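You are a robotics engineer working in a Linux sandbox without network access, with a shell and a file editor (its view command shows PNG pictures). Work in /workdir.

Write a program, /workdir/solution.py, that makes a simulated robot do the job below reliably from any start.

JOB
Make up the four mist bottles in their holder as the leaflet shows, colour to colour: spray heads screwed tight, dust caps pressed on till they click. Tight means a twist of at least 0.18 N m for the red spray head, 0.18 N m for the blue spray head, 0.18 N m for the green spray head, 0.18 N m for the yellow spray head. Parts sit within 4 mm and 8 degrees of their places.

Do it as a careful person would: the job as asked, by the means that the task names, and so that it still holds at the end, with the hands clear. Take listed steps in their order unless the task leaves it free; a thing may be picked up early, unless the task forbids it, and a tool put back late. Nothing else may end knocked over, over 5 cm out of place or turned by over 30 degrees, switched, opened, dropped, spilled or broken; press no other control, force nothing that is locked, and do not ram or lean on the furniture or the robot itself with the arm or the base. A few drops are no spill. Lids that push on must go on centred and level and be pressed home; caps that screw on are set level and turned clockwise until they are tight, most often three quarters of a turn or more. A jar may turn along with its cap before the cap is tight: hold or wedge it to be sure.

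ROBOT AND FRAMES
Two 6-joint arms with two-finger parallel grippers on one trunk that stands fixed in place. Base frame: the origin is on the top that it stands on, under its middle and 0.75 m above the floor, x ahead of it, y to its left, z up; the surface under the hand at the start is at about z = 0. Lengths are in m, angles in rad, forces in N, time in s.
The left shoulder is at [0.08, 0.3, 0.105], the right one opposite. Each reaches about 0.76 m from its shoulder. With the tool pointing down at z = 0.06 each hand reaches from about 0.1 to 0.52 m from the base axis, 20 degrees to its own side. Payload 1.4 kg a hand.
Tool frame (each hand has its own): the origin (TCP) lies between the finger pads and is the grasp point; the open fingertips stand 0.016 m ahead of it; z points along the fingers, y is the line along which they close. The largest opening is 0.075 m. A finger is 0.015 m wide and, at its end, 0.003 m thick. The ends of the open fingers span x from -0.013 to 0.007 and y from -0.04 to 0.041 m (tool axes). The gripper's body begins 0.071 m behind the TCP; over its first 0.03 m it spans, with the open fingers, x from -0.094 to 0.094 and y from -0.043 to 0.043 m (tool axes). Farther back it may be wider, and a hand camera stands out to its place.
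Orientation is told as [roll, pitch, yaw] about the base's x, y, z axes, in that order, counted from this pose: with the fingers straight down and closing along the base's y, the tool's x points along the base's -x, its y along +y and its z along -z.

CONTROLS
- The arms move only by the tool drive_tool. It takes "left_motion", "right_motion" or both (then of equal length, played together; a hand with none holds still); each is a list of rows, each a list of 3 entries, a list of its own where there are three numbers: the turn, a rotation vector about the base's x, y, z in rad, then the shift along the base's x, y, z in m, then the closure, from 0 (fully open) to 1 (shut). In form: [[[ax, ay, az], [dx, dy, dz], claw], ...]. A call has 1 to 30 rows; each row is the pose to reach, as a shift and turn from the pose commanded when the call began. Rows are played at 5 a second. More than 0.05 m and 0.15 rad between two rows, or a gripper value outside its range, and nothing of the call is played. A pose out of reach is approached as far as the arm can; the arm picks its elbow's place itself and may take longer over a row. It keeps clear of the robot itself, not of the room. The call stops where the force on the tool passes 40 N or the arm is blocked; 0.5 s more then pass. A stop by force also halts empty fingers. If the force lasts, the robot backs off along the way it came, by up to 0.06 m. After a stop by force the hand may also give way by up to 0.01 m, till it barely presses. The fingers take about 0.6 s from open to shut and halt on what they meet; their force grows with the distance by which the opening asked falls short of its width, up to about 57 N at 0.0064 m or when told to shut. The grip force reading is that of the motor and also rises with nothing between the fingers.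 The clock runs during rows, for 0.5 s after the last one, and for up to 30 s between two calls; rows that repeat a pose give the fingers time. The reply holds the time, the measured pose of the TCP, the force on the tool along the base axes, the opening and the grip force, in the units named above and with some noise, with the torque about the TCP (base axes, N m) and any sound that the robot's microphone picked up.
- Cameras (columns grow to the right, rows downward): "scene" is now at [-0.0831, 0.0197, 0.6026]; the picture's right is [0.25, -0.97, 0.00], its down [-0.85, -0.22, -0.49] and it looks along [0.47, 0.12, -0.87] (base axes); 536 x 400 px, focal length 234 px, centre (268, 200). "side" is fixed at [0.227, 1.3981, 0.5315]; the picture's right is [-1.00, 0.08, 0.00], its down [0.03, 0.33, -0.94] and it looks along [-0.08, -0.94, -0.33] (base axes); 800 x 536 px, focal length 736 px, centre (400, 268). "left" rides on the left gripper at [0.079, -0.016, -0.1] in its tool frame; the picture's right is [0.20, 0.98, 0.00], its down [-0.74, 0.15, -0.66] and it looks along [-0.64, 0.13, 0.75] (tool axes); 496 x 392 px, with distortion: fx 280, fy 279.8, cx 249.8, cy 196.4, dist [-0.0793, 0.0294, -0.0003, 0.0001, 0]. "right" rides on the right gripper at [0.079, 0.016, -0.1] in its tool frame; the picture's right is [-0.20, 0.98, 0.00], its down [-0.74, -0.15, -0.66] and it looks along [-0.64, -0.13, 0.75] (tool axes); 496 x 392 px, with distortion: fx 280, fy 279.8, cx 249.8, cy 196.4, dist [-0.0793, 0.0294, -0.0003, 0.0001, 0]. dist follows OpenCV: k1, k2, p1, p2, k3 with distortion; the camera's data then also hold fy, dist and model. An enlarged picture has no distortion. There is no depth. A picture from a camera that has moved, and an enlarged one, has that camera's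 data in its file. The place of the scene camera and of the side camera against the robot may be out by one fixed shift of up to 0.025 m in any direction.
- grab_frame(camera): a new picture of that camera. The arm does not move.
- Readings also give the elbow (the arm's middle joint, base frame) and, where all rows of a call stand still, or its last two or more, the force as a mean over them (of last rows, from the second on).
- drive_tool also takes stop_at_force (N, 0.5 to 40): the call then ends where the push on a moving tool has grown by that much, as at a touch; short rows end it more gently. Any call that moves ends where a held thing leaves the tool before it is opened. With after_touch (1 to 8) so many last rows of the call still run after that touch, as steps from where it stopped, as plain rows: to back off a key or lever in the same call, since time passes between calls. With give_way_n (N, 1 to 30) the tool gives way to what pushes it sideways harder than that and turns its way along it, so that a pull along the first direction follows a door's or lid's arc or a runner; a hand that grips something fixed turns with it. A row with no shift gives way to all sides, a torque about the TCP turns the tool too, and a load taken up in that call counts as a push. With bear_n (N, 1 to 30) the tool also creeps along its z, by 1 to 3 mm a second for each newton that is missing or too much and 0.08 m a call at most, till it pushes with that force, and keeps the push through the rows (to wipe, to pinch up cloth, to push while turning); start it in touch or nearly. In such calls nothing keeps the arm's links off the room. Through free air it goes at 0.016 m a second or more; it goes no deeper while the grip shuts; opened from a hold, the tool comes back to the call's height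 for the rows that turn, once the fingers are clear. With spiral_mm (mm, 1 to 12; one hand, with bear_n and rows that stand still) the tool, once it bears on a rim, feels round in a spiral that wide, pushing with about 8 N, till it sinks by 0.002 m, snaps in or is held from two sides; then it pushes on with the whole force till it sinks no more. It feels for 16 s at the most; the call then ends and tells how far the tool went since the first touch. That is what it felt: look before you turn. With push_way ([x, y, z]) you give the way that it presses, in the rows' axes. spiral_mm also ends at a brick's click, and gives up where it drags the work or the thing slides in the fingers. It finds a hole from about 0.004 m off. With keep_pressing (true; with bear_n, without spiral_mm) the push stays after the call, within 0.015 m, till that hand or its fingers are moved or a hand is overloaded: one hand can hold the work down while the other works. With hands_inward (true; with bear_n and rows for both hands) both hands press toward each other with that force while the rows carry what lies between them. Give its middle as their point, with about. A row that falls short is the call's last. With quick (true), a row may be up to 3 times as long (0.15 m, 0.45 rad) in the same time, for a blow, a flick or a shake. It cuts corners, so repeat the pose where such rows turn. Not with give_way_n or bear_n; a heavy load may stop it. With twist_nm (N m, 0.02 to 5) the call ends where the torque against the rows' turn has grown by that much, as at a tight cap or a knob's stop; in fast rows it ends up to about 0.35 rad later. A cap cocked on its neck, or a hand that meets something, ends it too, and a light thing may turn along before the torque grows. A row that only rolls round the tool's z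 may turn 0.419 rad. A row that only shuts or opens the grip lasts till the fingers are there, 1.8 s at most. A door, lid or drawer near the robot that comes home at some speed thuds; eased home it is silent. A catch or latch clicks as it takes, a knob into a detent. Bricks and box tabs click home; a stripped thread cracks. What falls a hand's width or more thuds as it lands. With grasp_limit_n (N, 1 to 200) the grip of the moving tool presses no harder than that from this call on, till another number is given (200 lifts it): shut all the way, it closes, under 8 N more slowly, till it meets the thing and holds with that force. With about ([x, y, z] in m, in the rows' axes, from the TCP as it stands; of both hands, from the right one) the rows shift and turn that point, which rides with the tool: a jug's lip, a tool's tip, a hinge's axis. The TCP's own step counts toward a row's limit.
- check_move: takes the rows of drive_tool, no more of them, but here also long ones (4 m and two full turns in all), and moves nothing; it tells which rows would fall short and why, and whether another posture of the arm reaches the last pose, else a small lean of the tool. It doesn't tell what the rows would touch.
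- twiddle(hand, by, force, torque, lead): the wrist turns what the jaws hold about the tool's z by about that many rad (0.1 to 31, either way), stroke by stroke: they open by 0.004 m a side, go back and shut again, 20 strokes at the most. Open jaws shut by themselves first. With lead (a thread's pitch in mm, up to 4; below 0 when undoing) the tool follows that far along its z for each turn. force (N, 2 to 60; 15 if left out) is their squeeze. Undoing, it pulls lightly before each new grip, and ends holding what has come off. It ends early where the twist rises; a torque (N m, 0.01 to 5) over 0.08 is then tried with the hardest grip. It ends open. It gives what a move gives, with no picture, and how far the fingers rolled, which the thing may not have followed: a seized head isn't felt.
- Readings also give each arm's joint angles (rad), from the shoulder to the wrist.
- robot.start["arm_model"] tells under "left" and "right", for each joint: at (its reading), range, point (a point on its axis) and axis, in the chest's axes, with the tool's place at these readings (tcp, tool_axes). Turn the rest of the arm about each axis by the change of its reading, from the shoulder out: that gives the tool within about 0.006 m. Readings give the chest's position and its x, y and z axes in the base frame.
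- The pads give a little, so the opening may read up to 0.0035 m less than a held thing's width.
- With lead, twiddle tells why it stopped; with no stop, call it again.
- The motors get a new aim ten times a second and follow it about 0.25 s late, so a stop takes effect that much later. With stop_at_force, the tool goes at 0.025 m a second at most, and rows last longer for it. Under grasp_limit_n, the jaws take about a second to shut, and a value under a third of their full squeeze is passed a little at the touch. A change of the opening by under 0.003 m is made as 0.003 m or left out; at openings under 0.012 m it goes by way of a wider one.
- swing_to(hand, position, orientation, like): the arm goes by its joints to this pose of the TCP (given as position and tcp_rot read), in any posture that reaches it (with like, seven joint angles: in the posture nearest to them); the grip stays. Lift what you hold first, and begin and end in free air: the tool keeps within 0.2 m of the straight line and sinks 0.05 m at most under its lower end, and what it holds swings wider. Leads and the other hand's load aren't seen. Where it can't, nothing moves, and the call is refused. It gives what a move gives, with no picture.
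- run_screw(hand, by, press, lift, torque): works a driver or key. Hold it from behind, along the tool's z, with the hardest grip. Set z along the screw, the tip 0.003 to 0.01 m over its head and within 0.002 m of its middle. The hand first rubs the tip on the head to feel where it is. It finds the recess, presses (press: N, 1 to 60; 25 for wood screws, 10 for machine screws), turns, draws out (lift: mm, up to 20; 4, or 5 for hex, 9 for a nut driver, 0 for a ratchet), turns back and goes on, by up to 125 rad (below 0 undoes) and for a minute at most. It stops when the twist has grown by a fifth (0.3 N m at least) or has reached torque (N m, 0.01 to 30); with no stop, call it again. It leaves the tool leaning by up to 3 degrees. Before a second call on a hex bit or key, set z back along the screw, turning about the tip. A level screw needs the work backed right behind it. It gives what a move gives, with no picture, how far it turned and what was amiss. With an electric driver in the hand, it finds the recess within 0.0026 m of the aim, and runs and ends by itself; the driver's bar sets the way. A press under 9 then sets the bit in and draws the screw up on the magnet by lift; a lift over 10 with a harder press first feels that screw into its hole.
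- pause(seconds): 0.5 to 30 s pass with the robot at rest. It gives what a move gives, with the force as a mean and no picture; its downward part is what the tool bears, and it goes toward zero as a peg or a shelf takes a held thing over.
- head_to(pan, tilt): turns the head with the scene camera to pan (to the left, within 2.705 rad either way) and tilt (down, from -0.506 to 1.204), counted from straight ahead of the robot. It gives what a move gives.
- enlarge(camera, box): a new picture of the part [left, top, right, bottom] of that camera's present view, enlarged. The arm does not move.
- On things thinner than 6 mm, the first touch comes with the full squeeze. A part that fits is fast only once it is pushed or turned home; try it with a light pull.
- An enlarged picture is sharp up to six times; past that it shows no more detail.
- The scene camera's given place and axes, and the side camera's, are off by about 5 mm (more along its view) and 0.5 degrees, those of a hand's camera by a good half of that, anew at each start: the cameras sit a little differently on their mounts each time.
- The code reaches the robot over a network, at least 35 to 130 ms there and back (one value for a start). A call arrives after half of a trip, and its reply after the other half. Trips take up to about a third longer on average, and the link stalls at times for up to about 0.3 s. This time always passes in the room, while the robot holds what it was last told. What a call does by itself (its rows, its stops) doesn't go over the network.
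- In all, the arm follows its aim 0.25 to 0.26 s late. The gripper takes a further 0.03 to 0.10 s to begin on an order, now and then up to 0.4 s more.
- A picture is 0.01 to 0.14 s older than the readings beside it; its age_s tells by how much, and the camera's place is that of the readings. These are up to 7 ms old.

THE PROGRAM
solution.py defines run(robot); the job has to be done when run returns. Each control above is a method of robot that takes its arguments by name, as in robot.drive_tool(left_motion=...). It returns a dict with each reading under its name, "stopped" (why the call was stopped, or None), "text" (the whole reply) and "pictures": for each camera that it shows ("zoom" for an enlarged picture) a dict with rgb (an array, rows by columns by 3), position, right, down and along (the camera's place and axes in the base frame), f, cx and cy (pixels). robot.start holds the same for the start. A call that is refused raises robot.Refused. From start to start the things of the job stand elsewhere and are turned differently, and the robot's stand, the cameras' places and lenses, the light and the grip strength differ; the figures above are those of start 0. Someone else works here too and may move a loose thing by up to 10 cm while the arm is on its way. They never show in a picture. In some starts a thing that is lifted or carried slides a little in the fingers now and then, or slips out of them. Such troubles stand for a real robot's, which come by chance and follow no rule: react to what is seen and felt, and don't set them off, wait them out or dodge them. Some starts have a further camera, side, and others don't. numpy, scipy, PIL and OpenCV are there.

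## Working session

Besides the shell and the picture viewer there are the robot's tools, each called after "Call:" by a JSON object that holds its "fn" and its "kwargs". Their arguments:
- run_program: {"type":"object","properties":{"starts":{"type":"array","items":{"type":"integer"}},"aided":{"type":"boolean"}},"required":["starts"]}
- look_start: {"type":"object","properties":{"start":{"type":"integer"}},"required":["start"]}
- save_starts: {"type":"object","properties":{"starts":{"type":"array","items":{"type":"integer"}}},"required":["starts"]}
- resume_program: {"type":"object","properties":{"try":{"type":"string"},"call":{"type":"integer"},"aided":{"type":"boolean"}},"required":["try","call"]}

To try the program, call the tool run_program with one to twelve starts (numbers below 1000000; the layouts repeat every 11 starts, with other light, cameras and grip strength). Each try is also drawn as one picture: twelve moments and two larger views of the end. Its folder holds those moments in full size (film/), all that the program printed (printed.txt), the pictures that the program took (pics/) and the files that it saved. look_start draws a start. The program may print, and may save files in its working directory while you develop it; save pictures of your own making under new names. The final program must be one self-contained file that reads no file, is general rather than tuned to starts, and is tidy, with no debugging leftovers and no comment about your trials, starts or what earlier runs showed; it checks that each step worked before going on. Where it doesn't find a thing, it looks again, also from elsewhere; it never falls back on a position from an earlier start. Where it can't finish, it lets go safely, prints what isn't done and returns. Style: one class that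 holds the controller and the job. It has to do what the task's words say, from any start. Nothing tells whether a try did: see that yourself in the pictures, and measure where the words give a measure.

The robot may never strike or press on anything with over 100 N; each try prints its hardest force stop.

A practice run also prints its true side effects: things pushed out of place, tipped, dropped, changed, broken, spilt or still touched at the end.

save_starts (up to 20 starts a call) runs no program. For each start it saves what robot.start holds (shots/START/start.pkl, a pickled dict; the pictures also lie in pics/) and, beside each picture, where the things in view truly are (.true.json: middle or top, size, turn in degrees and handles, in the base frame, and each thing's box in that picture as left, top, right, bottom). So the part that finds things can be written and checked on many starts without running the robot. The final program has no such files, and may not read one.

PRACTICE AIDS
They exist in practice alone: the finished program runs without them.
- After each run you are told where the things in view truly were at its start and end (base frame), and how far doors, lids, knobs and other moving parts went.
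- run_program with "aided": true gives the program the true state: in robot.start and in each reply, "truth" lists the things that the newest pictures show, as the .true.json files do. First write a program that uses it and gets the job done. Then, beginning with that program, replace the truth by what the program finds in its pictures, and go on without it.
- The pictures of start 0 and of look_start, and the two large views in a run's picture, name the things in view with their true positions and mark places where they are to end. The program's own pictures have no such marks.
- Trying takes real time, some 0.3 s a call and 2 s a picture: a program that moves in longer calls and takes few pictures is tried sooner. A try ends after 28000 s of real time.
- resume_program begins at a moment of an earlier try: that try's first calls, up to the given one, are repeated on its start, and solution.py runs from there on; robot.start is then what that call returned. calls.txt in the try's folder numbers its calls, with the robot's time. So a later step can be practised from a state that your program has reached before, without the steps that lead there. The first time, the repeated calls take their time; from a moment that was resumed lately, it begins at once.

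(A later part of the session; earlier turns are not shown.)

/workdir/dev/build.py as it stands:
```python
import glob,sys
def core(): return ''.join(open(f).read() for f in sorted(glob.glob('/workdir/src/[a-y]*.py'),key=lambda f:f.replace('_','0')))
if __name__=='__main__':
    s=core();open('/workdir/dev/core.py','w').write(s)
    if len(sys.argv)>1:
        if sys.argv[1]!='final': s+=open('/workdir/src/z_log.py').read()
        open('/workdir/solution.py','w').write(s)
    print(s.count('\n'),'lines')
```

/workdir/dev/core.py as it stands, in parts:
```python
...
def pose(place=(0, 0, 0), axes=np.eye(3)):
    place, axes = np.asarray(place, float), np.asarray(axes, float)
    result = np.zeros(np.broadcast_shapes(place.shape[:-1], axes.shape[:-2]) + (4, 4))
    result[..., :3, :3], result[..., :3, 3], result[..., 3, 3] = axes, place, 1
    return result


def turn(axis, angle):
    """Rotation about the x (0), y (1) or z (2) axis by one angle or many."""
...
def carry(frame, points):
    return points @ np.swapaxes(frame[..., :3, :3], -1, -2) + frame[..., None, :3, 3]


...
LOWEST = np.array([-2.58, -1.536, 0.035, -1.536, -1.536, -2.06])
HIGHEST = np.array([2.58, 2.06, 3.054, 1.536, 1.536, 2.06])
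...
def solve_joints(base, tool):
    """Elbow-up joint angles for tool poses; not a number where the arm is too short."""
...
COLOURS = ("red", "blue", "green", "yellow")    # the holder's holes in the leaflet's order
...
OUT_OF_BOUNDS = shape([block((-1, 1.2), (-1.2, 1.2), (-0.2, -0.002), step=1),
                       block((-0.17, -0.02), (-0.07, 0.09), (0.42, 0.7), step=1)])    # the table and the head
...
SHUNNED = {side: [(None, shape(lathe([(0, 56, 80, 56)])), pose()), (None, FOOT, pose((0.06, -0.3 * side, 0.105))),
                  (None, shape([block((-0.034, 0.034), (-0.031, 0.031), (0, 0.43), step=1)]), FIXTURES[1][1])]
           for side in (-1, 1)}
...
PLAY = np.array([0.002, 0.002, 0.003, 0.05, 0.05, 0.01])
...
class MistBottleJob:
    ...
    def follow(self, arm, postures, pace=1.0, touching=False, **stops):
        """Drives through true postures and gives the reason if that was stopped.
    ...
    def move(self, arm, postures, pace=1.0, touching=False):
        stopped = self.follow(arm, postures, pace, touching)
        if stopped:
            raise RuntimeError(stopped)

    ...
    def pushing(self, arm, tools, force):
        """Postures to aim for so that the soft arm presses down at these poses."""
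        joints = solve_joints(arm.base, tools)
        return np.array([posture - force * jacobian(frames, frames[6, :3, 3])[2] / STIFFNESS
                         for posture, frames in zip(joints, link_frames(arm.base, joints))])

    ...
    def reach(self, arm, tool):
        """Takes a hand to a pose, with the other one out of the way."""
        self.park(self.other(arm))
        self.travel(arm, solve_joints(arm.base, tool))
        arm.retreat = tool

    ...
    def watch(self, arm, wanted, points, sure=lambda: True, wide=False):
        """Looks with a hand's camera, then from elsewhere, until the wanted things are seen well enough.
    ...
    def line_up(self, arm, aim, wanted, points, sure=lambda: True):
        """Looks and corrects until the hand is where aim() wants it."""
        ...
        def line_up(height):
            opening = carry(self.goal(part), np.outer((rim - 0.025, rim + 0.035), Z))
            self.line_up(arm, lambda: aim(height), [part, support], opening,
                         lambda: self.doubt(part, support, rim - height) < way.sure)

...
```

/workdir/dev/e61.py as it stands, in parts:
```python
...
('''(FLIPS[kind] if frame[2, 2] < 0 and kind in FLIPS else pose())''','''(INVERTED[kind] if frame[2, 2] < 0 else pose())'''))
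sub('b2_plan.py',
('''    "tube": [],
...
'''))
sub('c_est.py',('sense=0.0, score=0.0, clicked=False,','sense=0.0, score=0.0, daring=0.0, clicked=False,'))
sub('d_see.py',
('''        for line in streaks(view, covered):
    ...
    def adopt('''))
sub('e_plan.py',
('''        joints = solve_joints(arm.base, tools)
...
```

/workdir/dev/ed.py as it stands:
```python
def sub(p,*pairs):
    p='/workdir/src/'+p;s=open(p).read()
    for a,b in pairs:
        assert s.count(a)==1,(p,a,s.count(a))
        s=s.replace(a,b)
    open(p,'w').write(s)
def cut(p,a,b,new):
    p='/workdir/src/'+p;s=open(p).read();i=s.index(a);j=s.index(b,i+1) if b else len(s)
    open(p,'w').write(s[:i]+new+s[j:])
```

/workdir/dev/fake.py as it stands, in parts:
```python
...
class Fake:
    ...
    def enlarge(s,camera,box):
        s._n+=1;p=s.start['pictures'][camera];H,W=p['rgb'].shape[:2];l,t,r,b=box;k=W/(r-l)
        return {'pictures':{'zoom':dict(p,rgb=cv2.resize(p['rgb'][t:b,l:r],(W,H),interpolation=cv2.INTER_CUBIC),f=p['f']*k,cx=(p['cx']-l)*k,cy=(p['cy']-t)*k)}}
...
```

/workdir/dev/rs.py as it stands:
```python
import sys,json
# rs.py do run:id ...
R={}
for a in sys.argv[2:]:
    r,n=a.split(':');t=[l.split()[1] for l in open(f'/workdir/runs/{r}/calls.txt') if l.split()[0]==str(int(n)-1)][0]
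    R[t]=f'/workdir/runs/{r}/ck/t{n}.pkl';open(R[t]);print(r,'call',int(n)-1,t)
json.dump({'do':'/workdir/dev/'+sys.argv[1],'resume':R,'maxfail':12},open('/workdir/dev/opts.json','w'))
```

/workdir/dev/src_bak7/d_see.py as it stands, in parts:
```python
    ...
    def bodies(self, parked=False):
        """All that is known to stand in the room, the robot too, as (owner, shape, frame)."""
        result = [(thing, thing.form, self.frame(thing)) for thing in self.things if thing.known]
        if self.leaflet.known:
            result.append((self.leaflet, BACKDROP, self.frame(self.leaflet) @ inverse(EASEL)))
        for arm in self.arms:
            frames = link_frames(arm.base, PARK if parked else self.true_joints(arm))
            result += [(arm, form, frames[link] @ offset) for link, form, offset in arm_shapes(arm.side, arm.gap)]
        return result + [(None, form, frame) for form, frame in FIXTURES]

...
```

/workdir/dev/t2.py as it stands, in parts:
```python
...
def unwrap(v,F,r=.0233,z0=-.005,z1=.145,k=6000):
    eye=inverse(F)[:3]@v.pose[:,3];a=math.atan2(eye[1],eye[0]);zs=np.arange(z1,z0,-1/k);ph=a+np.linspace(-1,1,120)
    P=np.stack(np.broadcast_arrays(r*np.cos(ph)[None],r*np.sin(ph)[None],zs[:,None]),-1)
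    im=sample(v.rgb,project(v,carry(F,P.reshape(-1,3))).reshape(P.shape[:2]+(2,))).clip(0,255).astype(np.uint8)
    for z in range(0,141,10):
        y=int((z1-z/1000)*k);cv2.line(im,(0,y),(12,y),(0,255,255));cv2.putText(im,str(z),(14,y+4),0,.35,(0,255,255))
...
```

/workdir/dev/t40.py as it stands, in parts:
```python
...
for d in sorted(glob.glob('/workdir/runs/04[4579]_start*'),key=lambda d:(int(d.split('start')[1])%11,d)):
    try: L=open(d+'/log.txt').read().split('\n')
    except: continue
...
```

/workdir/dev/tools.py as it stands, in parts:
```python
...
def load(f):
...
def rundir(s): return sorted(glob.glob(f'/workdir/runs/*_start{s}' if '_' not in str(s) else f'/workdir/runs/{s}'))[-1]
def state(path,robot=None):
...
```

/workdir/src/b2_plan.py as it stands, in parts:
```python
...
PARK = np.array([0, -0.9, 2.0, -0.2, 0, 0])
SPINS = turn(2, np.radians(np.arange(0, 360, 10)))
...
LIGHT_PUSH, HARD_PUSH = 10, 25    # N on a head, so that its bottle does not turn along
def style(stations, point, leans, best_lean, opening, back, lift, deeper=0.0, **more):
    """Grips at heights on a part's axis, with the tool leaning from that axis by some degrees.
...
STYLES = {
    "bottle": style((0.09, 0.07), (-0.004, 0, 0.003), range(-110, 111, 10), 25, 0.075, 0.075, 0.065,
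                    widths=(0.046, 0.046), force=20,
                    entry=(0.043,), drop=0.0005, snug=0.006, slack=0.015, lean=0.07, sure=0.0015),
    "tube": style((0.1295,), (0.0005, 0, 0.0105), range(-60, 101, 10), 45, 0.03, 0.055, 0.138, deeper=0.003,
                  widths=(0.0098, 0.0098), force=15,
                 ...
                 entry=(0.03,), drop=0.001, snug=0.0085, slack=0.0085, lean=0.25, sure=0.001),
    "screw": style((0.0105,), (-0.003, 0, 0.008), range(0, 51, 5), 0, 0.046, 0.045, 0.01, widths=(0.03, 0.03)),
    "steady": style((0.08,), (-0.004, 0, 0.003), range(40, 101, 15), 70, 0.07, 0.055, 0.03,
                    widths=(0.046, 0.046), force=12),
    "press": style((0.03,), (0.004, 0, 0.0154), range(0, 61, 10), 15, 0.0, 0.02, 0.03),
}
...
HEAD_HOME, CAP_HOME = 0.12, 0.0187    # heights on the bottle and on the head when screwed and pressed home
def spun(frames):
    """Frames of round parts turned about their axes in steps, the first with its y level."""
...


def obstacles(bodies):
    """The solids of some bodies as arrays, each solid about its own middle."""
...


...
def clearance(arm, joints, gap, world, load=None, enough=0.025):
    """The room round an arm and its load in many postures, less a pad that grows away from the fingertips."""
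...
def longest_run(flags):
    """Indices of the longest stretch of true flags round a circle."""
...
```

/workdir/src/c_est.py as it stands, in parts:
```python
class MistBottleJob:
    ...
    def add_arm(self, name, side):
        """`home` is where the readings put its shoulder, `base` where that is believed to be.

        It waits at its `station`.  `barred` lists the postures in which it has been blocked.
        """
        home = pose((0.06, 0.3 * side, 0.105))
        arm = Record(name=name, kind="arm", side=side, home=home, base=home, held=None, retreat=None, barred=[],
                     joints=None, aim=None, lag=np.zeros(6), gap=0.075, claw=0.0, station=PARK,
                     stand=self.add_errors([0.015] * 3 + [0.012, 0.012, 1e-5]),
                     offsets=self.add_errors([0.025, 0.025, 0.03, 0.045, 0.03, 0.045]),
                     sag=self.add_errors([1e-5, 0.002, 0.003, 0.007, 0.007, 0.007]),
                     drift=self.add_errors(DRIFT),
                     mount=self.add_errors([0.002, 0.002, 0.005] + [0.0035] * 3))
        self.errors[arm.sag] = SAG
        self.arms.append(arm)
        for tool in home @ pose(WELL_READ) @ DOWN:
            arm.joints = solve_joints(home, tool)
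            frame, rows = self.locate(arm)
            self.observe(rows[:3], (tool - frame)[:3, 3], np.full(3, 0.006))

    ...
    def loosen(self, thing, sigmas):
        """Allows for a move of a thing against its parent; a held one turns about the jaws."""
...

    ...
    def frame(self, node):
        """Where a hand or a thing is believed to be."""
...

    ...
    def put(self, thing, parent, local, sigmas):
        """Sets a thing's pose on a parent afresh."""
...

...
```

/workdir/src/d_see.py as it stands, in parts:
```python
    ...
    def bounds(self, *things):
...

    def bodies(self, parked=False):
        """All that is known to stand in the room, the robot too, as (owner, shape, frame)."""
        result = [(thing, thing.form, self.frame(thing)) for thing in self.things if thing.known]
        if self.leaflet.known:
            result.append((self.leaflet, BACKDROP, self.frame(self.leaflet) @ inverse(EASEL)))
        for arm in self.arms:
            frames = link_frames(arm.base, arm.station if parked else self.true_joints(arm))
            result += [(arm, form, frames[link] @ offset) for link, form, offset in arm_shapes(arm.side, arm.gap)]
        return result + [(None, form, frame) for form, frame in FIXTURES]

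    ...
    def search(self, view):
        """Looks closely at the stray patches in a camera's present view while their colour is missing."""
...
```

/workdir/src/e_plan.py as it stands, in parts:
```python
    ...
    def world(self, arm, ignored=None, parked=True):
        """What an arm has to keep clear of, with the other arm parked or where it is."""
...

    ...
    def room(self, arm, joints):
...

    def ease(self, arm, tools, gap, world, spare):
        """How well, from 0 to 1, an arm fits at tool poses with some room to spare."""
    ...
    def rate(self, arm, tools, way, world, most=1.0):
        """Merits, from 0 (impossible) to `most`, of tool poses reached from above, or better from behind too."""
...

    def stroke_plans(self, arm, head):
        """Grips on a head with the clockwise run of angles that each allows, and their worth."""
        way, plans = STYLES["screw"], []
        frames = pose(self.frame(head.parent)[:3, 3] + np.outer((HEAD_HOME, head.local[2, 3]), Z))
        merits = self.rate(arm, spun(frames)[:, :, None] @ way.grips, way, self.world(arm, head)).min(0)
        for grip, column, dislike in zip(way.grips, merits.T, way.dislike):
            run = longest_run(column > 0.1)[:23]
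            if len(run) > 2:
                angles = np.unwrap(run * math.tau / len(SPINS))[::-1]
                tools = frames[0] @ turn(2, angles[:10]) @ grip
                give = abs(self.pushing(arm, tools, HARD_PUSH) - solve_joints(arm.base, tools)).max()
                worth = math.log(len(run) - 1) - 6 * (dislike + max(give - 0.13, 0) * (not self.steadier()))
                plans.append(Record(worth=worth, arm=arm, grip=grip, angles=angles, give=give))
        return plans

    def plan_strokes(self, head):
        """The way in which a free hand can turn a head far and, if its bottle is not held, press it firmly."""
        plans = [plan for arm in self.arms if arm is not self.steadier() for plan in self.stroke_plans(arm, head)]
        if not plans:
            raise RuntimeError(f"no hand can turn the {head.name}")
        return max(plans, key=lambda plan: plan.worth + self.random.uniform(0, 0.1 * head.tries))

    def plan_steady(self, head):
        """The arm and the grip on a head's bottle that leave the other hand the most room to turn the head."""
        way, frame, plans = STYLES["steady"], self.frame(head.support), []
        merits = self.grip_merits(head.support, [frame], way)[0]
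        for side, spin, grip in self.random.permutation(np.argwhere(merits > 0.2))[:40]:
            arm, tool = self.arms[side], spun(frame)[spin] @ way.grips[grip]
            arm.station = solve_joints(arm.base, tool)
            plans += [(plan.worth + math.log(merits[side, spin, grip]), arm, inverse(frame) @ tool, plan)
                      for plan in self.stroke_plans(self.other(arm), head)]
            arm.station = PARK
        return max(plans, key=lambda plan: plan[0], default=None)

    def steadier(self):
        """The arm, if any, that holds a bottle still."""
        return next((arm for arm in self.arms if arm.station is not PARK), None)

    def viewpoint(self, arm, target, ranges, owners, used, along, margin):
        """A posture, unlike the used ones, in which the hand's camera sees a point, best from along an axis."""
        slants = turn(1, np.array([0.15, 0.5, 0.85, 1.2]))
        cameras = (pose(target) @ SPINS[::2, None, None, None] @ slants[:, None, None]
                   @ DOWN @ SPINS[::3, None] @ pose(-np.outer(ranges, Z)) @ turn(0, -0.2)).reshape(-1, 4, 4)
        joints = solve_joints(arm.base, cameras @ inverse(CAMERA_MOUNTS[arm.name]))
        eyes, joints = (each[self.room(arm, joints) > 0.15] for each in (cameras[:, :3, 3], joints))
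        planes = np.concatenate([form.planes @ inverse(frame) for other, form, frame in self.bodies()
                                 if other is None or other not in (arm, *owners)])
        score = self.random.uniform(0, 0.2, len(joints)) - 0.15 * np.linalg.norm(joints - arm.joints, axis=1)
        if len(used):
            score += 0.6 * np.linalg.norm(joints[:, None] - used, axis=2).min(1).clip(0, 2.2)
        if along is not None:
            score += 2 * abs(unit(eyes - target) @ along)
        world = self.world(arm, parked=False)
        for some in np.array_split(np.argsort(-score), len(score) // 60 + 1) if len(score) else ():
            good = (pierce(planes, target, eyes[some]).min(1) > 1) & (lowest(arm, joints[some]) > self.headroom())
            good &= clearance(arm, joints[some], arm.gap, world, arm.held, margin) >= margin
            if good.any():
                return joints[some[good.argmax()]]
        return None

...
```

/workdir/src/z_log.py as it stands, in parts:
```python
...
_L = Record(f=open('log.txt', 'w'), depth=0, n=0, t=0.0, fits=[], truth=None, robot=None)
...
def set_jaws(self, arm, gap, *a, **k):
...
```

```bash
cd /workdir/dev; cp src_bak7/../../src/z_log.py /tmp/z_log_new.py; cat > t43.py <<'EOF'
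import pickle,glob,numpy as np,re,sys
def calls(d):
    f=open(d+'/drive.pkl','rb')
    while True:
        try: yield pickle.load(f)
        except EOFError: return
rows=[]
for d in sorted(glob.glob('/workdir/runs/04[4579]_start*')):
    try: C=list(calls(d))
    except FileNotFoundError: continue
    for n,kw,a,b in C:
        for h in('left','right'):
            m=kw.get(h+'_motion')
            if m and 'twist_nm' not in kw and m[-1][2]==1 and h+'_position' in a:
                sh=np.array(m[-1][1]);got=np.array(b[h+'_position'])-a[h+'_position']
                if sh[2]<-.025 and np.linalg.norm(got)<.015:
                    rows.append((np.linalg.norm(sh-got),np.linalg.norm(m[-1][0]),len(m),(b['stopped'] or '')[:75],d[-3:],n,h[0],np.round(b[h+'_force'],0).tolist()))
rows.sort(key=lambda r:-r[0])
for r in rows[:48]: print(f'{r[0]*1e3:.0f} {r[1]:.2f}',*r[2:])
print(len(rows))
EOF
python t43.py
```

```text
195 0.64 22 stopped in row 22 (right hand): the arm was blocked (hand on something outs t98 1969 r [-0.0, -1.0, -2.0]
185 0.63 14 stopped in row 14 (right hand): the arm was blocked; the commanded pose is  t76 1113 r [-1.0, -2.0, 2.0]
185 0.64 14 stopped in row 14 (right hand): the arm was blocked; the commanded pose is  t76 929 r [-0.0, -2.0, 1.0]
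184 0.63 14 stopped in row 14 (right hand): the arm was blocked; the commanded pose is  t76 952 r [-1.0, -2.0, 0.0]
184 0.63 14 stopped in row 14 (right hand): the arm was blocked (hand on something outs t76 1024 r [-0.0, 0.0, 2.0]
184 0.63 14 stopped in row 14 (right hand): the arm was blocked (hand on something outs t76 1100 r [0.0, -2.0, 3.0]
183 0.63 14 stopped in row 14 (right hand): the arm was blocked (hand on something outs t76 1046 r [-2.0, -2.0, 2.0]
183 0.63 14 stopped in row 14 (right hand): the arm was blocked; the commanded pose is  t76 1126 r [-0.0, -3.0, 0.0]
183 0.63 14 stopped in row 14 (right hand): the arm was blocked; the commanded pose is  t76 852 r [0.0, -1.0, 1.0]
183 0.63 14 stopped in row 14 (right hand): the arm was blocked; the commanded pose is  t76 993 r [-0.0, 0.0, 0.0]
182 0.63 14 stopped in row 14 (right hand): the arm was blocked (hand on something outs t76 870 r [-0.0, -1.0, 2.0]
182 0.63 14 stopped in row 14 (right hand): the arm was blocked (hand on something outs t76 1059 r [1.0, 0.0, 2.0]
182 0.63 14 stopped in row 14 (right hand): the arm was blocked (hand on something outs t76 939 r [0.0, -1.0, 3.0]
182 0.63 14 stopped in row 14 (right hand): the arm was blocked; the commanded pose is  t76 1006 r [-0.0, -1.0, 1.0]
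182 0.63 14 stopped in row 14 (right hand): the arm was blocked; the commanded pose is  t76 975 r [0.0, -2.0, 0.0]
182 0.63 14 stopped in row 14 (right hand): the arm was blocked; the commanded pose is  t76 906 r [-0.0, -1.0, 0.0]
182 0.63 14 stopped in row 14 (right hand): the arm was blocked (hand on something outs t76 812 r [0.0, -1.0, 1.0]
181 0.63 14 stopped in row 14 (right hand): the arm was blocked; the commanded pose is  t87 789 r [1.0, 0.0, 0.0]
181 0.63 14 stopped in row 14 (right hand): the arm was blocked; the commanded pose is  t76 893 r [-0.0, -1.0, 1.0]
181 0.63 14 stopped in row 14 (right hand): the arm was blocked (hand on something outs t76 1082 r [0.0, -3.0, 2.0]
180 0.63 14 stopped in row 14 (right hand): the arm was blocked (hand on something outs t76 830 r [-1.0, -0.0, 3.0]
180 0.62 14 stopped in row 14 (right hand): the arm was blocked; the commanded pose is  t98 837 r [-0.0, -0.0, 2.0]
179 0.62 14 stopped in row 14 (right hand): the arm was blocked (hand on something outs t76 842 r [1.0, -0.0, 3.0]
166 0.56 13 stopped in row 13 (right hand): the arm was blocked; the commanded pose is  t98 848 r [-0.0, -1.0, -0.0]
165 0.55 12 stopped in row 12 (right hand): the arm was blocked; the commanded pose is  t87 808 r [-0.0, -0.0, 0.0]
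153 0.51 11 stopped in row 11 (right hand): the arm was blocked (hand on something outs t98 861 r [-1.0, -1.0, -0.0]
147 0.48 11 stopped in row 11 (right hand): the arm was blocked; the commanded pose is  t87 828 r [1.0, 0.0, -0.0]
137 0.46 10 stopped in row 10 (right hand): the arm was blocked (hand on something outs t98 872 r [-1.0, -1.0, 1.0]
136 0.44 10 stopped in row 10 (right hand): the arm was blocked; the commanded pose is  t87 886 r [0.0, 0.0, -1.0]
134 0.43 10 stopped in row 10 (right hand): the arm was blocked; the commanded pose is  t87 872 r [-1.0, 1.0, 0.0]
133 0.43 10 stopped in row 10 (right hand): the arm was blocked; the commanded pose is  t87 836 r [-1.0, 0.0, -2.0]
133 0.43 10 stopped in row 10 (right hand): the arm was blocked; the commanded pose is  t87 854 r [0.0, 4.0, 0.0]
127 0.48 11  t78 922 l [-0.0, 1.0, 23.0]
127 0.48 11  t78 902 l [-4.0, 4.0, 26.0]
126 0.41 10 stopped in row 10 (right hand): the arm was blocked (hand on something outs t98 890 r [-0.0, 0.0, -1.0]
126 0.48 11  t78 878 l [1.0, 3.0, 21.0]
125 0.47 11  t78 994 l [-0.0, 1.0, 21.0]
124 0.47 11  t78 975 l [-0.0, 0.0, 23.0]
124 0.48 11  t78 853 l [1.0, 1.0, 22.0]
124 0.47 11  t78 823 l [-0.0, 0.0, 23.0]
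124 0.47 11  t89 656 l [0.0, 1.0, 23.0]
123 0.47 11  t89 701 l [-0.0, -1.0, 22.0]
123 0.47 11  t78 937 l [1.0, -0.0, 22.0]
122 0.47 11  t78 950 l [1.0, 2.0, 20.0]
122 0.47 11  t89 725 l [0.0, 0.0, 26.0]
120 0.46 11  t89 681 l [-2.0, -2.0, 24.0]
91 0.46 16  116 1479 l [1.0, -0.0, 25.0]
87 0.37 9  t83 798 r [-2.0, -1.0, 20.0]
1120
```

```bash
cd /workdir/dev; cat > /tmp/e3.py <<'EOF'
from ed import *
sub('b2_plan.py',('''    "steady": style((0.08,), (-0.004, 0, 0.003), range(40, 101, 15), 70, 0.07, 0.055, 0.03,
                    widths=(0.046, 0.046), force=12),
''',''))
sub('c_est.py',('''        It waits at its `station`.  `barred`''','''        `barred`'''),(', station=PARK,',','))
sub('d_see.py',('arm.station if parked else','PARK if parked else'))
old=open('/workdir/dev/src_bak7/e_plan.py').read()
cut('e_plan.py','    def stroke_plans','    def viewpoint',old[old.index('    def plan_strokes'):old.index('    def viewpoint')])
EOF
PYTHONPATH=. python /tmp/e3.py; python build.py dev; diff -r src_bak7 ../src | grep -c '^>' 
cat > x23.py <<'EOF'
head = job.heads[0]; job.in_work = head; arm = job.arms[1]; arm.barred = []; way = STYLES['screw']
job.arms[0].barred = []
_gm = job.grip_merits
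job.grip_merits = lambda *a: _gm(*a) * np.array([0, 1])[:, None, None]
arm, grip, angles = job.plan_strokes(head)
job.set_jaws(arm, way.opening)
job.reach(arm, pose(job.frame(head)[:3, 3]) @ turn(2, angles[0]) @ grip @ pose(-way.back * Z))
job.watch(arm, [head, head.support], job.bounds(head, head.support), wide=True)
def tr():
    r = robot.enlarge(camera='right', box=[200, 150, 300, 250]); t = {x['name']: x for x in r['truth']}
    a, b = t[head.name], t[head.support.name]; return a['yaw'], b['yaw'], (a['yaw'] - b['yaw']) % 360, b['tilt'], t['bottle holder']['centre'] if 'bottle holder' in t else None
for k, (base, push, tw) in enumerate([(14, 25, .25)] * 7 + [(14, 25, None)] * 2):
    job.line_up(arm, lambda: pose(job.frame(head)[:3, 3]) @ turn(2, angles[0]) @ grip, [head, head.support], carry(job.frame(head), np.outer((-0.03, 0.04), Z)))
    t0 = tr()
    job.set_jaws(arm, 0, 200)
    tools = pose(job.frame(head)[:3, 3]) @ turn(2, angles[:7]) @ grip
    lo, hi = job.pushing(arm, tools, base), job.pushing(arm, tools, push)
    s1 = job.follow(arm, lo[:1], 0.4, touching=True); f1 = _L.last['right_force']; s2 = None
    if not s1: s2 = job.follow(arm, np.vstack([hi, lo[-1:]]), 0.5, touching=True, **({'twist_nm': tw} if tw else {}))
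    f2 = _L.last['right_force'], _L.last['right_wrist_torque']
    if not (s1 or s2): job.move(arm, solve_joints(arm.base, tools[-1:]), 0.6, touching=True)
    reached = np.linalg.norm(tools[:, :3, :3] - job.frame(arm)[:3, :3], axis=(1, 2)).argmin()
    job.set_jaws(arm, way.opening)
    print(k, f1, f2, (s1 or '')[:60], '|', (s2 or '')[:60], reached, t0, tr())
    job.loosen(head, [0.0004, 0.0004, 0.001, 0.01, 0.01, 0]); job.loosen(head.support, [0.0008, 0.0008, 0.0002, 0.008, 0.008, 0]); job.loosen(job.holder, np.array([0.002, 0.002, 0, 0, 0, 0.012]))
    job.move(arm, solve_joints(arm.base, tools[reached::-1]))
EOF
python rs.py x23.py 047_start98:894
```

```text
2391 lines
39
047_start98 call 893 1117.0
```

Call:
{"fn": "resume_program", "kwargs": {"try": "047_start98", "call": 893, "aided": true}}

```text
start 98: the program ran to its end; ended at 1162 s after 47 calls; force stops 0; side effects: none; picture: runs/055_start98/film.png
truly, at the start (base frame, m): bottle holder middle [0.286, 0.22, 0.02], turned -29.0 degrees; red mist bottle middle [0.524, 0.554, 0.068], turned -59.0 degrees; dip tube middle [0.269, -0.036, 0.077], turned -150.0 degrees; blue mist bottle middle [0.584, 0.412, 0.068], turned 35.0 degrees; dip tube middle [0.228, -0.06, 0.077], turned -150.0 degrees; green mist bottle middle [0.643, 0.582, 0.068], turned -65.0 degrees; dip tube middle [0.186, -0.085, 0.077], turned -150.0 degrees; yellow mist bottle middle [0.501, 0.272, 0.068], turned 123.0 degrees; dip tube middle [0.145, -0.109, 0.077], turned -150.0 degrees; red spray head middle [0.281, -0.198, 0.013], turned -39.0 degrees; red dust cap middle [0.035, 0.103, 0.012], turned 168.0 degrees; blue spray head middle [0.018, -0.158, 0.013], turned 130.0 degrees; blue dust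 cap middle [0.099, 0.122, 0.012], turned 127.0 degrees; green spray head middle [0.054, -0.085, 0.013], turned 56.0 degrees; green dust cap middle [0.32, -0.107, 0.012], turned -88.0 degrees; yellow spray head middle [0.132, 0.184, 0.013], turned -172.0 degrees
truly, at the end (base frame, m): bottle holder middle [0.289, 0.236, 0.02], turned -35.0 degrees; red mist bottle middle [0.196, 0.3, 0.073], turned -171.0 degrees; dip tube middle [0.258, 0.255, 0.09], turned -163.0 degrees; blue mist bottle middle [0.259, 0.257, 0.073], turned -28.0 degrees; dip tube middle [0.196, 0.3, 0.09], turned 99.0 degrees; green mist bottle middle [0.32, 0.212, 0.073], turned -38.0 degrees; dip tube middle [0.384, 0.169, 0.09], turned -108.0 degrees; yellow mist bottle middle [0.383, 0.17, 0.073], turned 95.0 degrees; dip tube middle [0.322, 0.211, 0.09], turned -95.0 degrees; red spray head middle [0.196, 0.3, 0.148], turned 68.0 degrees; red dust cap middle [0.035, 0.103, 0.012], turned 168.0 degrees; blue spray head middle [0.018, -0.158, 0.013], turned 130.0 degrees; blue dust cap middle [0.099, 0.122, 0.012], turned 127.0 degrees; green spray head middle [0.054, -0.085, 0.013], turned 56.0 degrees; green dust cap middle [0.32, -0.107, 0.012], turned -88.0 degrees; yellow spray head middle [0.132, 0.184, 0.013], turned -172.0 degrees
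0 [-0.1, 0.6, -0.7] ([-0.1, 0.6, -0.7], [0.09, 0.04, 0.01]) stopped in row 8 (right hand): the arm was blocked (hand on  |  0 (68.0, -170.0, 238.0, 0, [0.288, 0.23, 0.02]) (68.0, -170.0, 238.0, 0, [0.289, 0.233, 0.02])
1 [0.5, 0.1, 0.2] ([0.5, 0.1, 0.2], [0.05, 0.03, 0.03]) stopped in row 8 (right hand): the arm was blocked (hand on  |  0 (68.0, -170.0, 238.0, 0, [0.289, 0.233, 0.02]) (68.0, -171.0, 239.0, 0, [0.289, 0.236, 0.02])
raise RuntimeError(f"the {arm.name} arm does not reach")
RuntimeError: the right arm does not reach
```

```bash
cd /workdir/dev; export PYTHONPATH=$PYTHONPATH:/workdir/dev:/workdir OPENBLAS_NUM_THREADS=1; cat > t44.py <<'EOF'
from tools import *
import sys
job=state(rundir(sys.argv[1])+f'/ck/{sys.argv[2]}.pkl')
h=job.heads[0];job.in_work=h;arm=job.arms[0];arm.barred=[]
for c in job.caps: c.known=False
print('base',arm.base[:3,3],'bottle',job.frame(h.support)[:3,3])
leans=range(-30,61,5)
way=style((0.0105,), (-0.003, 0, 0.008), leans, 0, 0.046, 0.045, 0.01)
fr=pose(job.frame(h.support)[:3,3]+.12*Z)
tools=spun(fr[None])[0][:,None]@way.grips
flat=tools.reshape(-1,4,4);J=solve_joints(arm.base,flat);room=job.room(arm,J)
W=job.world(arm,h);E=obstacles([(None,OUT_OF_BOUNDS,pose())])
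ok=room>0
cl=np.full(len(J),-1.);cl[ok]=clearance(arm,J[ok],.046,W);own=np.full(len(J),-1.);own[ok]=clearance(arm,J[ok],.046,E)
m=job.rate(arm,tools,way,W).ravel()
lim=np.minimum(J-LOWEST,HIGHEST-J)
for j,l in enumerate(leans):
    s=''
    for i in range(36):
        k=i*len(leans)+j
        s+= (str(np.nanargmin(lim[k])) if np.nanmin(lim[k])<.045 else 'w') if room[k]<.045 else 'o' if own[k]<.002 else 'x' if cl[k]<.002 else '#' if m[k]>.1 else '+'
    print(f'{l:4d}',s)
EOF
python t44.py 047_start98 t416; python t44.py 047_start98 t1685
```

```text
base [0.052 0.301 0.106] bottle [0.187 0.275 0.005]
 -30 333333333333333355533333333333333333
 -25 333333333333333555533333333333333333
 -20 333333333333333555553333333333333333
 -15 333333333333335555555333333333333333
 -10 333333333333335555555333333333333333
  -5 333333333333355555555333333333333333
   0 wwwwwww333333555555555333333wwwwwwww
   5 ++++www33333555555555533333wwww+++++
  10 +++++ww333335555555555533333ww++++++
  15 +++++ww333335555555555533333w+++++++
  20 +++++ww333355555555555553333w+++++++
  25 #++++w33333555555555555533333w+++oo#
  30 o++++w33335555555555555553333w++oooo
  35 oo++w3333355555555555555533333+ooooo
  40 wo++w3333555555555555555553333woooww
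  45 ww+w333355555555555555555533333wowww
  50 ww+33333555555555555555555533333owww
  55 ww3333355555555555555555555533333www
  60 w333335555555555555555555555533333ww
base [0.053 0.302 0.107] bottle [0.199 0.291 0.007]
 -30 333333333333333355553333333333333333
 -25 333333333333333w5555w333333333333333
 -20 33333333333333w555555w33333333333333
 -15 333333333333333555555533333333333333
 -10 333333333333335555555533333333333333
  -5 wwwwwwww33333355555555333333wwwwwwww
   0 wwwwwwwww333355555555553333wwwwwwwww
   5 +++++wwww333355555555553333wwww+++++
  10 ++++++ww33333555555555553333ww++++++
  15 +++++++w33335555555555553333ww++++++
  20 ++++++ww33335555555555553333ww++++++
  25 ##++++w3333555555555555553333w++++##
  30 ##++++w3333555555555555553333w++++oo
  35 ooo+++333355555555555555553333w+oooo
  40 ooo++w333355555555555555553333w+oooo
  45 wwo++33335555555555555555553333wooww
  50 www+3333555555555555555555553333ooww
  55 wwww3333555555555555555555555333wwww
  60 www333355555555555555555555555333www
```

```bash
cd /workdir/dev; export PYTHONPATH=$PYTHONPATH:/workdir/dev:/workdir OPENBLAS_NUM_THREADS=1; cat >> t44.py <<'EOF'
idx=list(range(-7,6))
for l in (5,10,15,20):
    j=list(leans).index(l);T=tools[idx,j]
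    print('lean',l)
    for nm,st in (('grip',T),('up',pose(.01*Z)@T),('back',T@pose(-.045*Z))):
        Jx=solve_joints(arm.base,st)
        print(' ',nm,'ease',job.ease(arm,st,.046,W,.002).round(1),'room',(job.room(arm,Jx)*100).round(0).astype(int),'cl',(clearance(arm,Jx,.046,W)*1e3).round(0).astype(int))
    print('  mid joints',solve_joints(arm.base,T[6]),solve_joints(arm.base,T[6]@pose(-.045*Z)),'push',job.pushing(arm,T[6:7],25)[0])
EOF
python t44.py 047_start98 t416 | tail -20
```

```text
lean 5
  grip ease [0.  0.1 0.2 0.3 0.3 0.4 0.4 0.4 0.3 0.3 0.2 0.1 0. ] room [3 4 5 6 7 7 7 7 7 6 5 4 2] cl [9 9 9 9 9 9 9 9 9 9 9 9 9]
  up ease [0.  0.  0.  0.  0.  0.1 0.1 0.  0.  0.  0.  0.  0. ] room [-1  0  2  3  3  4  4  4  3  2  1  0 -1] cl [11 11 11 11 11 11 12 12 12 12 12 12 12]
  back ease [0. 0. 0. 0. 0. 0. 0. 0. 0. 0. 0. 0. 0.] room [-14 -13 -12 -11 -10 -10 -10 -10 -10 -11 -12 -13 -14] cl [24 24 24 24 24 24 25 25 25 25 25 25 25]
  mid joints [-0.187 -0.415  2.086  1.406  0.    -0.012] [-0.187 -0.387  1.887  1.577  0.    -0.012] push [-0.187 -0.379  2.157  1.349 -0.001 -0.012]
lean 10
  grip ease [0.1 0.3 0.4 0.6 0.6 0.7 0.7 0.7 0.6 0.5 0.4 0.2 0.1] room [ 4  6  8 10 11 12 12 11 11 10  8  6  4] cl [9 9 9 9 9 9 9 9 9 9 9 9 9]
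  up ease [0.  0.  0.1 0.3 0.4 0.4 0.4 0.4 0.3 0.2 0.1 0.  0. ] room [0 3 5 6 7 8 8 8 7 6 4 2 0] cl [11 11 11 11 11 11 12 12 12 12 12 12 12]
  back ease [0. 0. 0. 0. 0. 0. 0. 0. 0. 0. 0. 0. 0.] room [-13 -11  -9  -7  -6  -6  -6  -6  -7  -8  -9 -11 -14] cl [24 24 24 24 24 24 25 25 25 25 25 25 25]
  mid joints [-0.188 -0.5    2.126  1.364 -0.001 -0.014] [-0.188 -0.479  1.933  1.536 -0.001 -0.014] push [-0.188 -0.465  2.203  1.36  -0.002 -0.014]
lean 15
  grip ease [0.1 0.4 0.6 0.8 0.9 0.9 1.  0.9 0.9 0.8 0.6 0.4 0.1] room [ 5  8 11 13 15 16 16 16 14 13 10  8  4] cl [9 9 9 9 9 9 9 9 9 9 9 9 9]
  up ease [0.  0.1 0.3 0.5 0.7 0.8 0.8 0.7 0.7 0.5 0.3 0.1 0. ] room [ 1  5  7 10 11 12 12 12 11  9  7  4  1] cl [11 11 11 11 11 11 12 12 12 12 12 12 12]
  back ease [0. 0. 0. 0. 0. 0. 0. 0. 0. 0. 0. 0. 0.] room [-13 -10  -7  -5  -3  -2  -1  -2  -3  -5  -7 -10 -14] cl [24 24 24 24 23 22 25 25 25 25 25 25 25]
  mid joints [-0.19  -0.587  2.168  1.322 -0.003 -0.015] [-0.191 -0.573  1.98   1.496 -0.003 -0.016] push [-0.19  -0.551  2.25   1.371 -0.003 -0.015]
lean 20
  grip ease [0.1 0.5 0.8 0.9 0.4 0.4 0.8 0.9 0.9 0.9 0.7 0.4 0.1] room [ 5  9 13 16 18 20 20 19 18 16 12  8  4] cl [9 9 9 9 5 5 8 9 9 9 9 9 9]
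  up ease [0.  0.2 0.5 0.8 1.  1.  1.  1.  0.9 0.7 0.5 0.2 0. ] room [ 1  6  9 13 15 16 17 16 15 12  9  5  1] cl [11 11 11 11 10 10 12 12 12 12 12 12 12]
  back ease [0. 0. 0. 0. 0. 0. 0. 0. 0. 0. 0. 0. 0.] room [-14 -10  -6  -2   0   2   2   2   0  -3  -6 -11 -15] cl [25 25 25 25 20 19 22 25 25 25 25 25 25]
  mid joints [-0.192 -0.675  2.211  1.28  -0.005 -0.016] [-0.194 -0.669  2.028  1.457 -0.005 -0.018] push [-0.192 -0.64   2.299  1.382 -0.004 -0.016]
```

```bash
cd /workdir/dev; export PYTHONPATH=$PYTHONPATH:/workdir/dev:/workdir OPENBLAS_NUM_THREADS=1; cat > /tmp/e4.py <<'EOF'
from ed import *
cut('e_plan.py','    def plan_strokes','    def viewpoint','''    def plan_strokes(self, head):
        """The arm, the grip and the clockwise run of angles in which a head can be turned far and pressed firmly."""
        way, plans = STYLES["screw"], []
        low, high = pose(self.frame(head.parent)[:3, 3] + np.outer((HEAD_HOME, head.local[2, 3]), Z))
        for arm in self.arms:
            def free(frame, back, spare):
                tools = (frame @ SPINS[:, None] @ way.grips @ pose(-back * Z)).reshape(-1, 4, 4)
                return self.ease(arm, tools, way.opening, self.world(arm, head), spare).reshape(len(SPINS), -1).T > 0.1

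            turning = free(low, 0, 0.001) & free(high, 0, 0.001) & free(pose(way.lift * Z) @ high, 0, 0.004)
            entering = free(high, way.back / 2, 0.001) & free(high, way.back, 0.004)
            for grip, dislike, turns, enters in zip(way.grips, way.dislike, turning, entering):
                run = longest_run(turns)[::-1]
                run = run[np.cumsum(enters[run]) > 0][:23]
                if len(run) > 2:
                    angles = np.unwrap(run * math.tau / len(SPINS))
                    tools = low @ turn(2, angles[:6]) @ grip
                    aims = self.pushing(arm, tools, HARD_PUSH)
                    give = abs(aims - solve_joints(arm.base, tools)).max()
                    cramped = (clearance(arm, aims, 0.03, obstacles(SHUNNED[arm.side])) < 0).mean()
                    plans.append((math.log(len(run) - 1) - 6 * (dislike + max(give - 0.13, 0)) - 0.5 * cramped,
                                  arm, grip, angles))
                    PL.append((round(plans[-1][0],2),arm.name[0],round(math.degrees(math.acos(-grip[2,2]))),len(run)*10-10,round(give,2),round(cramped,1)))
        if not plans:
            raise RuntimeError(f"no hand can turn the {head.name}")
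        return max(plans, key=lambda plan: plan[0] + self.random.uniform(0, 0.1 * head.tries))[1:]

''')
sub('b2_plan.py',('range(0, 51, 5), 0, 0.046, 0.045, 0.01,','range(0, 51, 5), 0, 0.046, 0.03, 0.008,'))
EOF
python /tmp/e4.py; python build.py; cat > t45.py <<'EOF'
from tools import *
import sys,re
for s in sys.argv[1:]:
    d=rundir(s);L=open(d+'/log.txt').read()
    for k,c in enumerate(COLOURS):
        m=re.search(r'\[(\d+) \d+s\] +attend '+c+' spray head',L)
        if not m: continue
        job=state(d+f'/ck/t{m[1]}.pkl');h=job.heads[k];job.in_work=h;h.tries=0
        job.put(h,h.support,h.seat,PLAY)
        for a in job.arms: a.barred=[]
        C.PL=[];t0=time.time()
        try: job.plan_strokes(h)
        except RuntimeError as e: print(e)
        old=re.search(r'plan_strokes '+c+r'.*\n.*-> (\w)\w+ lean (\d+) arc (\d+)',L)
        P=sorted(C.PL,reverse=True)
        print(int(s)%11,c[0],'old',old and '/'.join(old.groups()),'new',*[' '.join(map(str,p))+' |' for p in P[:2]+[p for p in P if p[1]!=P[0][1]][:1]])
EOF
python t45.py 98 87 76 100 89 99 103 > /tmp/o1.txt 2>&1 & python t45.py 96 101 102 104 105 106 97 > /tmp/o2.txt 2>&1; wait; cat /tmp/o1.txt /tmp/o2.txt
```

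```text
2210 lines
10 r old r/50/60 new 0.95 l 20 50 0.1 0.8 | -0.2 r 50 70 0.39 0.0 | -0.2 r 50 70 0.39 0.0 |
10 b old l/20/80 new 2.3 l 15 120 0.08 0.0 | 2.24 l 20 120 0.1 0.0 | -0.36 r 50 60 0.39 0.0 |
10 g old l/20/110 new 2.4 l 20 140 0.1 0.0 | 2.38 l 15 130 0.08 0.0 | -0.21 r 50 70 0.39 0.0 |
10 y old l/25/110 new 2.32 l 20 130 0.1 0.0 | 2.3 l 15 120 0.1 0.0 | -0.04 r 45 60 0.35 0.0 |
10 r old r/50/60 new 0.95 l 20 50 0.1 0.8 | -0.21 r 50 70 0.39 0.0 | -0.21 r 50 70 0.39 0.0 |
10 b old l/25/90 new 2.24 l 20 120 0.1 0.0 | 2.22 l 15 110 0.08 0.0 | -0.08 r 50 80 0.39 0.0 |
10 g old l/25/110 new 2.46 l 15 140 0.08 0.0 | 2.44 l 10 130 0.08 0.0 | -0.05 r 45 60 0.35 0.0 |
10 y old l/25/110 new 2.32 l 20 130 0.11 0.0 | 2.22 l 15 110 0.11 0.0 | 0.11 r 45 70 0.35 0.0 |
1 r old r/20/60 new 2.22 r 15 110 0.08 0.0 | 2.18 r 10 100 0.08 0.0 | 1.27 l 30 80 0.2 0.0 |
1 b old r/20/110 new 2.71 r 5 160 0.07 0.0 | 2.65 r 10 160 0.08 0.0 | 1.14 l 35 100 0.25 0.0 |
1 g old r/15/120 new 2.77 r 5 170 0.08 0.0 | 2.71 r 10 170 0.08 0.0 | 0.78 l 35 70 0.25 0.0 |
1 y old r/20/110 new 2.4 r 20 140 0.11 0.0 | 2.38 r 15 130 0.11 0.0 | 0.11 l 45 70 0.35 0.0 |
1 r old l/50/120 new 2.22 r 15 110 0.08 0.0 | 2.18 r 10 100 0.08 0.0 | 1.27 l 30 80 0.2 0.0 |
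1 b old r/20/110 new 2.65 r 10 160 0.08 0.0 | 2.65 r 5 150 0.07 0.0 | 0.98 l 30 60 0.21 0.0 |
1 g old r/25/130 new 2.71 r 5 160 0.08 0.0 | 2.65 r 10 160 0.08 0.0 | 0.63 l 35 60 0.25 0.0 |
1 y old r/25/120 new 2.4 r 20 140 0.11 0.0 | 2.38 r 15 130 0.11 0.0 | 0.11 l 45 70 0.35 0.0 |
0 r old l/15/100 new 2.47 l 20 150 0.1 0.0 | 2.46 l 15 140 0.08 0.0 | -1.05 r 50 30 0.39 0.0 |
0 b old l/20/110 new 2.46 l 15 140 0.09 0.0 | 2.44 l 10 130 0.09 0.0 | 0.1 r 40 50 0.3 0.0 |
0 g old l/20/110 new 2.4 l 20 140 0.1 0.0 | 2.38 l 15 130 0.1 0.0 | 1.39 r 30 90 0.2 0.0 |
0 y old l/20/90 new 2.24 l 20 120 0.11 0.0 | 2.22 l 15 110 0.11 0.0 | 1.96 r 20 90 0.13 0.0 |
8 r old l/20/110 new 2.47 r 20 150 0.1 0.0 | 2.46 r 15 140 0.1 0.0 | 2.4 l 20 140 0.11 0.0 |
8 b old r/20/120 new 2.59 r 15 160 0.09 0.0 | 2.59 r 10 150 0.09 0.0 | 1.95 l 25 110 0.15 0.0 |
8 g old r/20/120 new 2.65 r 5 150 0.07 0.0 | 2.59 r 15 160 0.08 0.0 | 0.8 l 30 50 0.2 0.0 |
8 y old r/20/110 new 2.65 r 5 150 0.07 0.0 | 2.59 r 10 150 0.08 0.0 | -0.74 l 45 30 0.35 0.0 |
2 r old r/20/120 new 2.59 r 15 160 0.08 0.0 | 2.59 r 10 150 0.08 0.0 | 1.5 l 25 70 0.15 0.0 |
2 b old r/15/110 new 2.65 r 10 160 0.08 0.0 | 2.65 r 5 150 0.07 0.0 | 0.44 l 40 70 0.3 0.0 |
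2 g old r/15/100 new 2.59 r 10 150 0.08 0.0 | 2.58 r 5 140 0.07 0.0 | -1.46 l 50 20 0.39 0.0 |
2 y old r/20/110 new 2.59 r 15 160 0.08 0.0 | 2.59 r 10 150 0.08 0.0 |
3 r old l/20/100 new 2.52 l 10 140 0.08 0.0 | 2.46 l 15 140 0.08 0.0 | -1.46 r 50 20 0.39 0.0 |
3 b old l/15/100 new 2.52 l 10 140 0.08 0.0 | 2.46 l 15 140 0.08 0.0 | -0.12 r 40 40 0.3 0.0 |
3 g old l/15/110 new 2.53 l 15 150 0.08 0.0 | 2.52 l 10 140 0.08 0.0 | 1.35 r 25 60 0.15 0.0 |
3 y old l/20/110 new 2.53 l 15 150 0.1 0.0 | 2.47 l 20 150 0.1 0.0 | 2.06 r 20 100 0.13 0.0 |
5 r old l/20/130 new 2.71 l 10 170 0.1 0.0 | 2.71 l 5 160 0.1 0.0 | 1.86 r 25 100 0.15 0.0 |
5 b old l/20/140 new 2.94 l 5 200 0.08 0.0 | 2.82 l 10 190 0.08 0.0 | 0.91 r 35 80 0.25 0.0 |
5 g old l/15/130 new 2.88 l 5 190 0.08 0.0 | 2.77 l 10 180 0.08 0.0 | -0.45 r 45 40 0.35 0.0 |
5 y old l/15/130 new 2.88 l 5 190 0.08 0.0 | 2.82 l 10 190 0.08 0.0 |
6 r old r/20/90 new 2.32 r 20 130 0.11 0.0 | 2.24 r 25 140 0.15 0.0 | 1.27 l 30 80 0.21 0.0 |
6 b old r/25/100 new 2.16 r 20 110 0.12 0.0 | 2.05 r 25 120 0.15 0.0 | 1.86 l 25 100 0.15 0.0 |
6 g old l/20/90 new 2.16 l 20 110 0.11 0.0 | 2.05 l 25 120 0.15 0.0 | 1.75 r 25 90 0.15 0.0 |
6 y old l/20/100 new 2.38 l 15 130 0.1 0.0 | 2.32 l 20 130 0.1 0.0 | 0.78 r 35 70 0.25 0.0 |
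7 r old l/20/130 new 2.83 l 5 180 0.08 0.0 | 2.77 l 10 180 0.08 0.0 |
7 b old l/15/110 new 2.83 l 5 180 0.07 0.0 | 2.71 l 10 170 0.08 0.0 |
7 g old l/15/110 new 2.83 l 5 180 0.07 0.0 | 2.71 l 10 170 0.08 0.0 | -0.36 r 50 60 0.39 0.0 |
7 y old l/15/120 new 2.88 l 5 190 0.08 0.0 | 2.71 l 10 170 0.08 0.0 | 0.78 r 35 70 0.25 0.0 |
9 r old l/15/120 new 2.83 l 5 180 0.09 0.0 | 2.71 l 10 170 0.09 0.0 |
9 b old l/15/120 new 2.88 l 5 190 0.08 0.0 | 2.77 l 10 180 0.08 0.0 |
9 g old l/20/120 new 2.83 l 5 180 0.07 0.0 | 2.71 l 10 170 0.08 0.0 |
9 y old l/20/120 new 2.77 l 5 170 0.07 0.0 | 2.71 l 10 170 0.08 0.0 |
```

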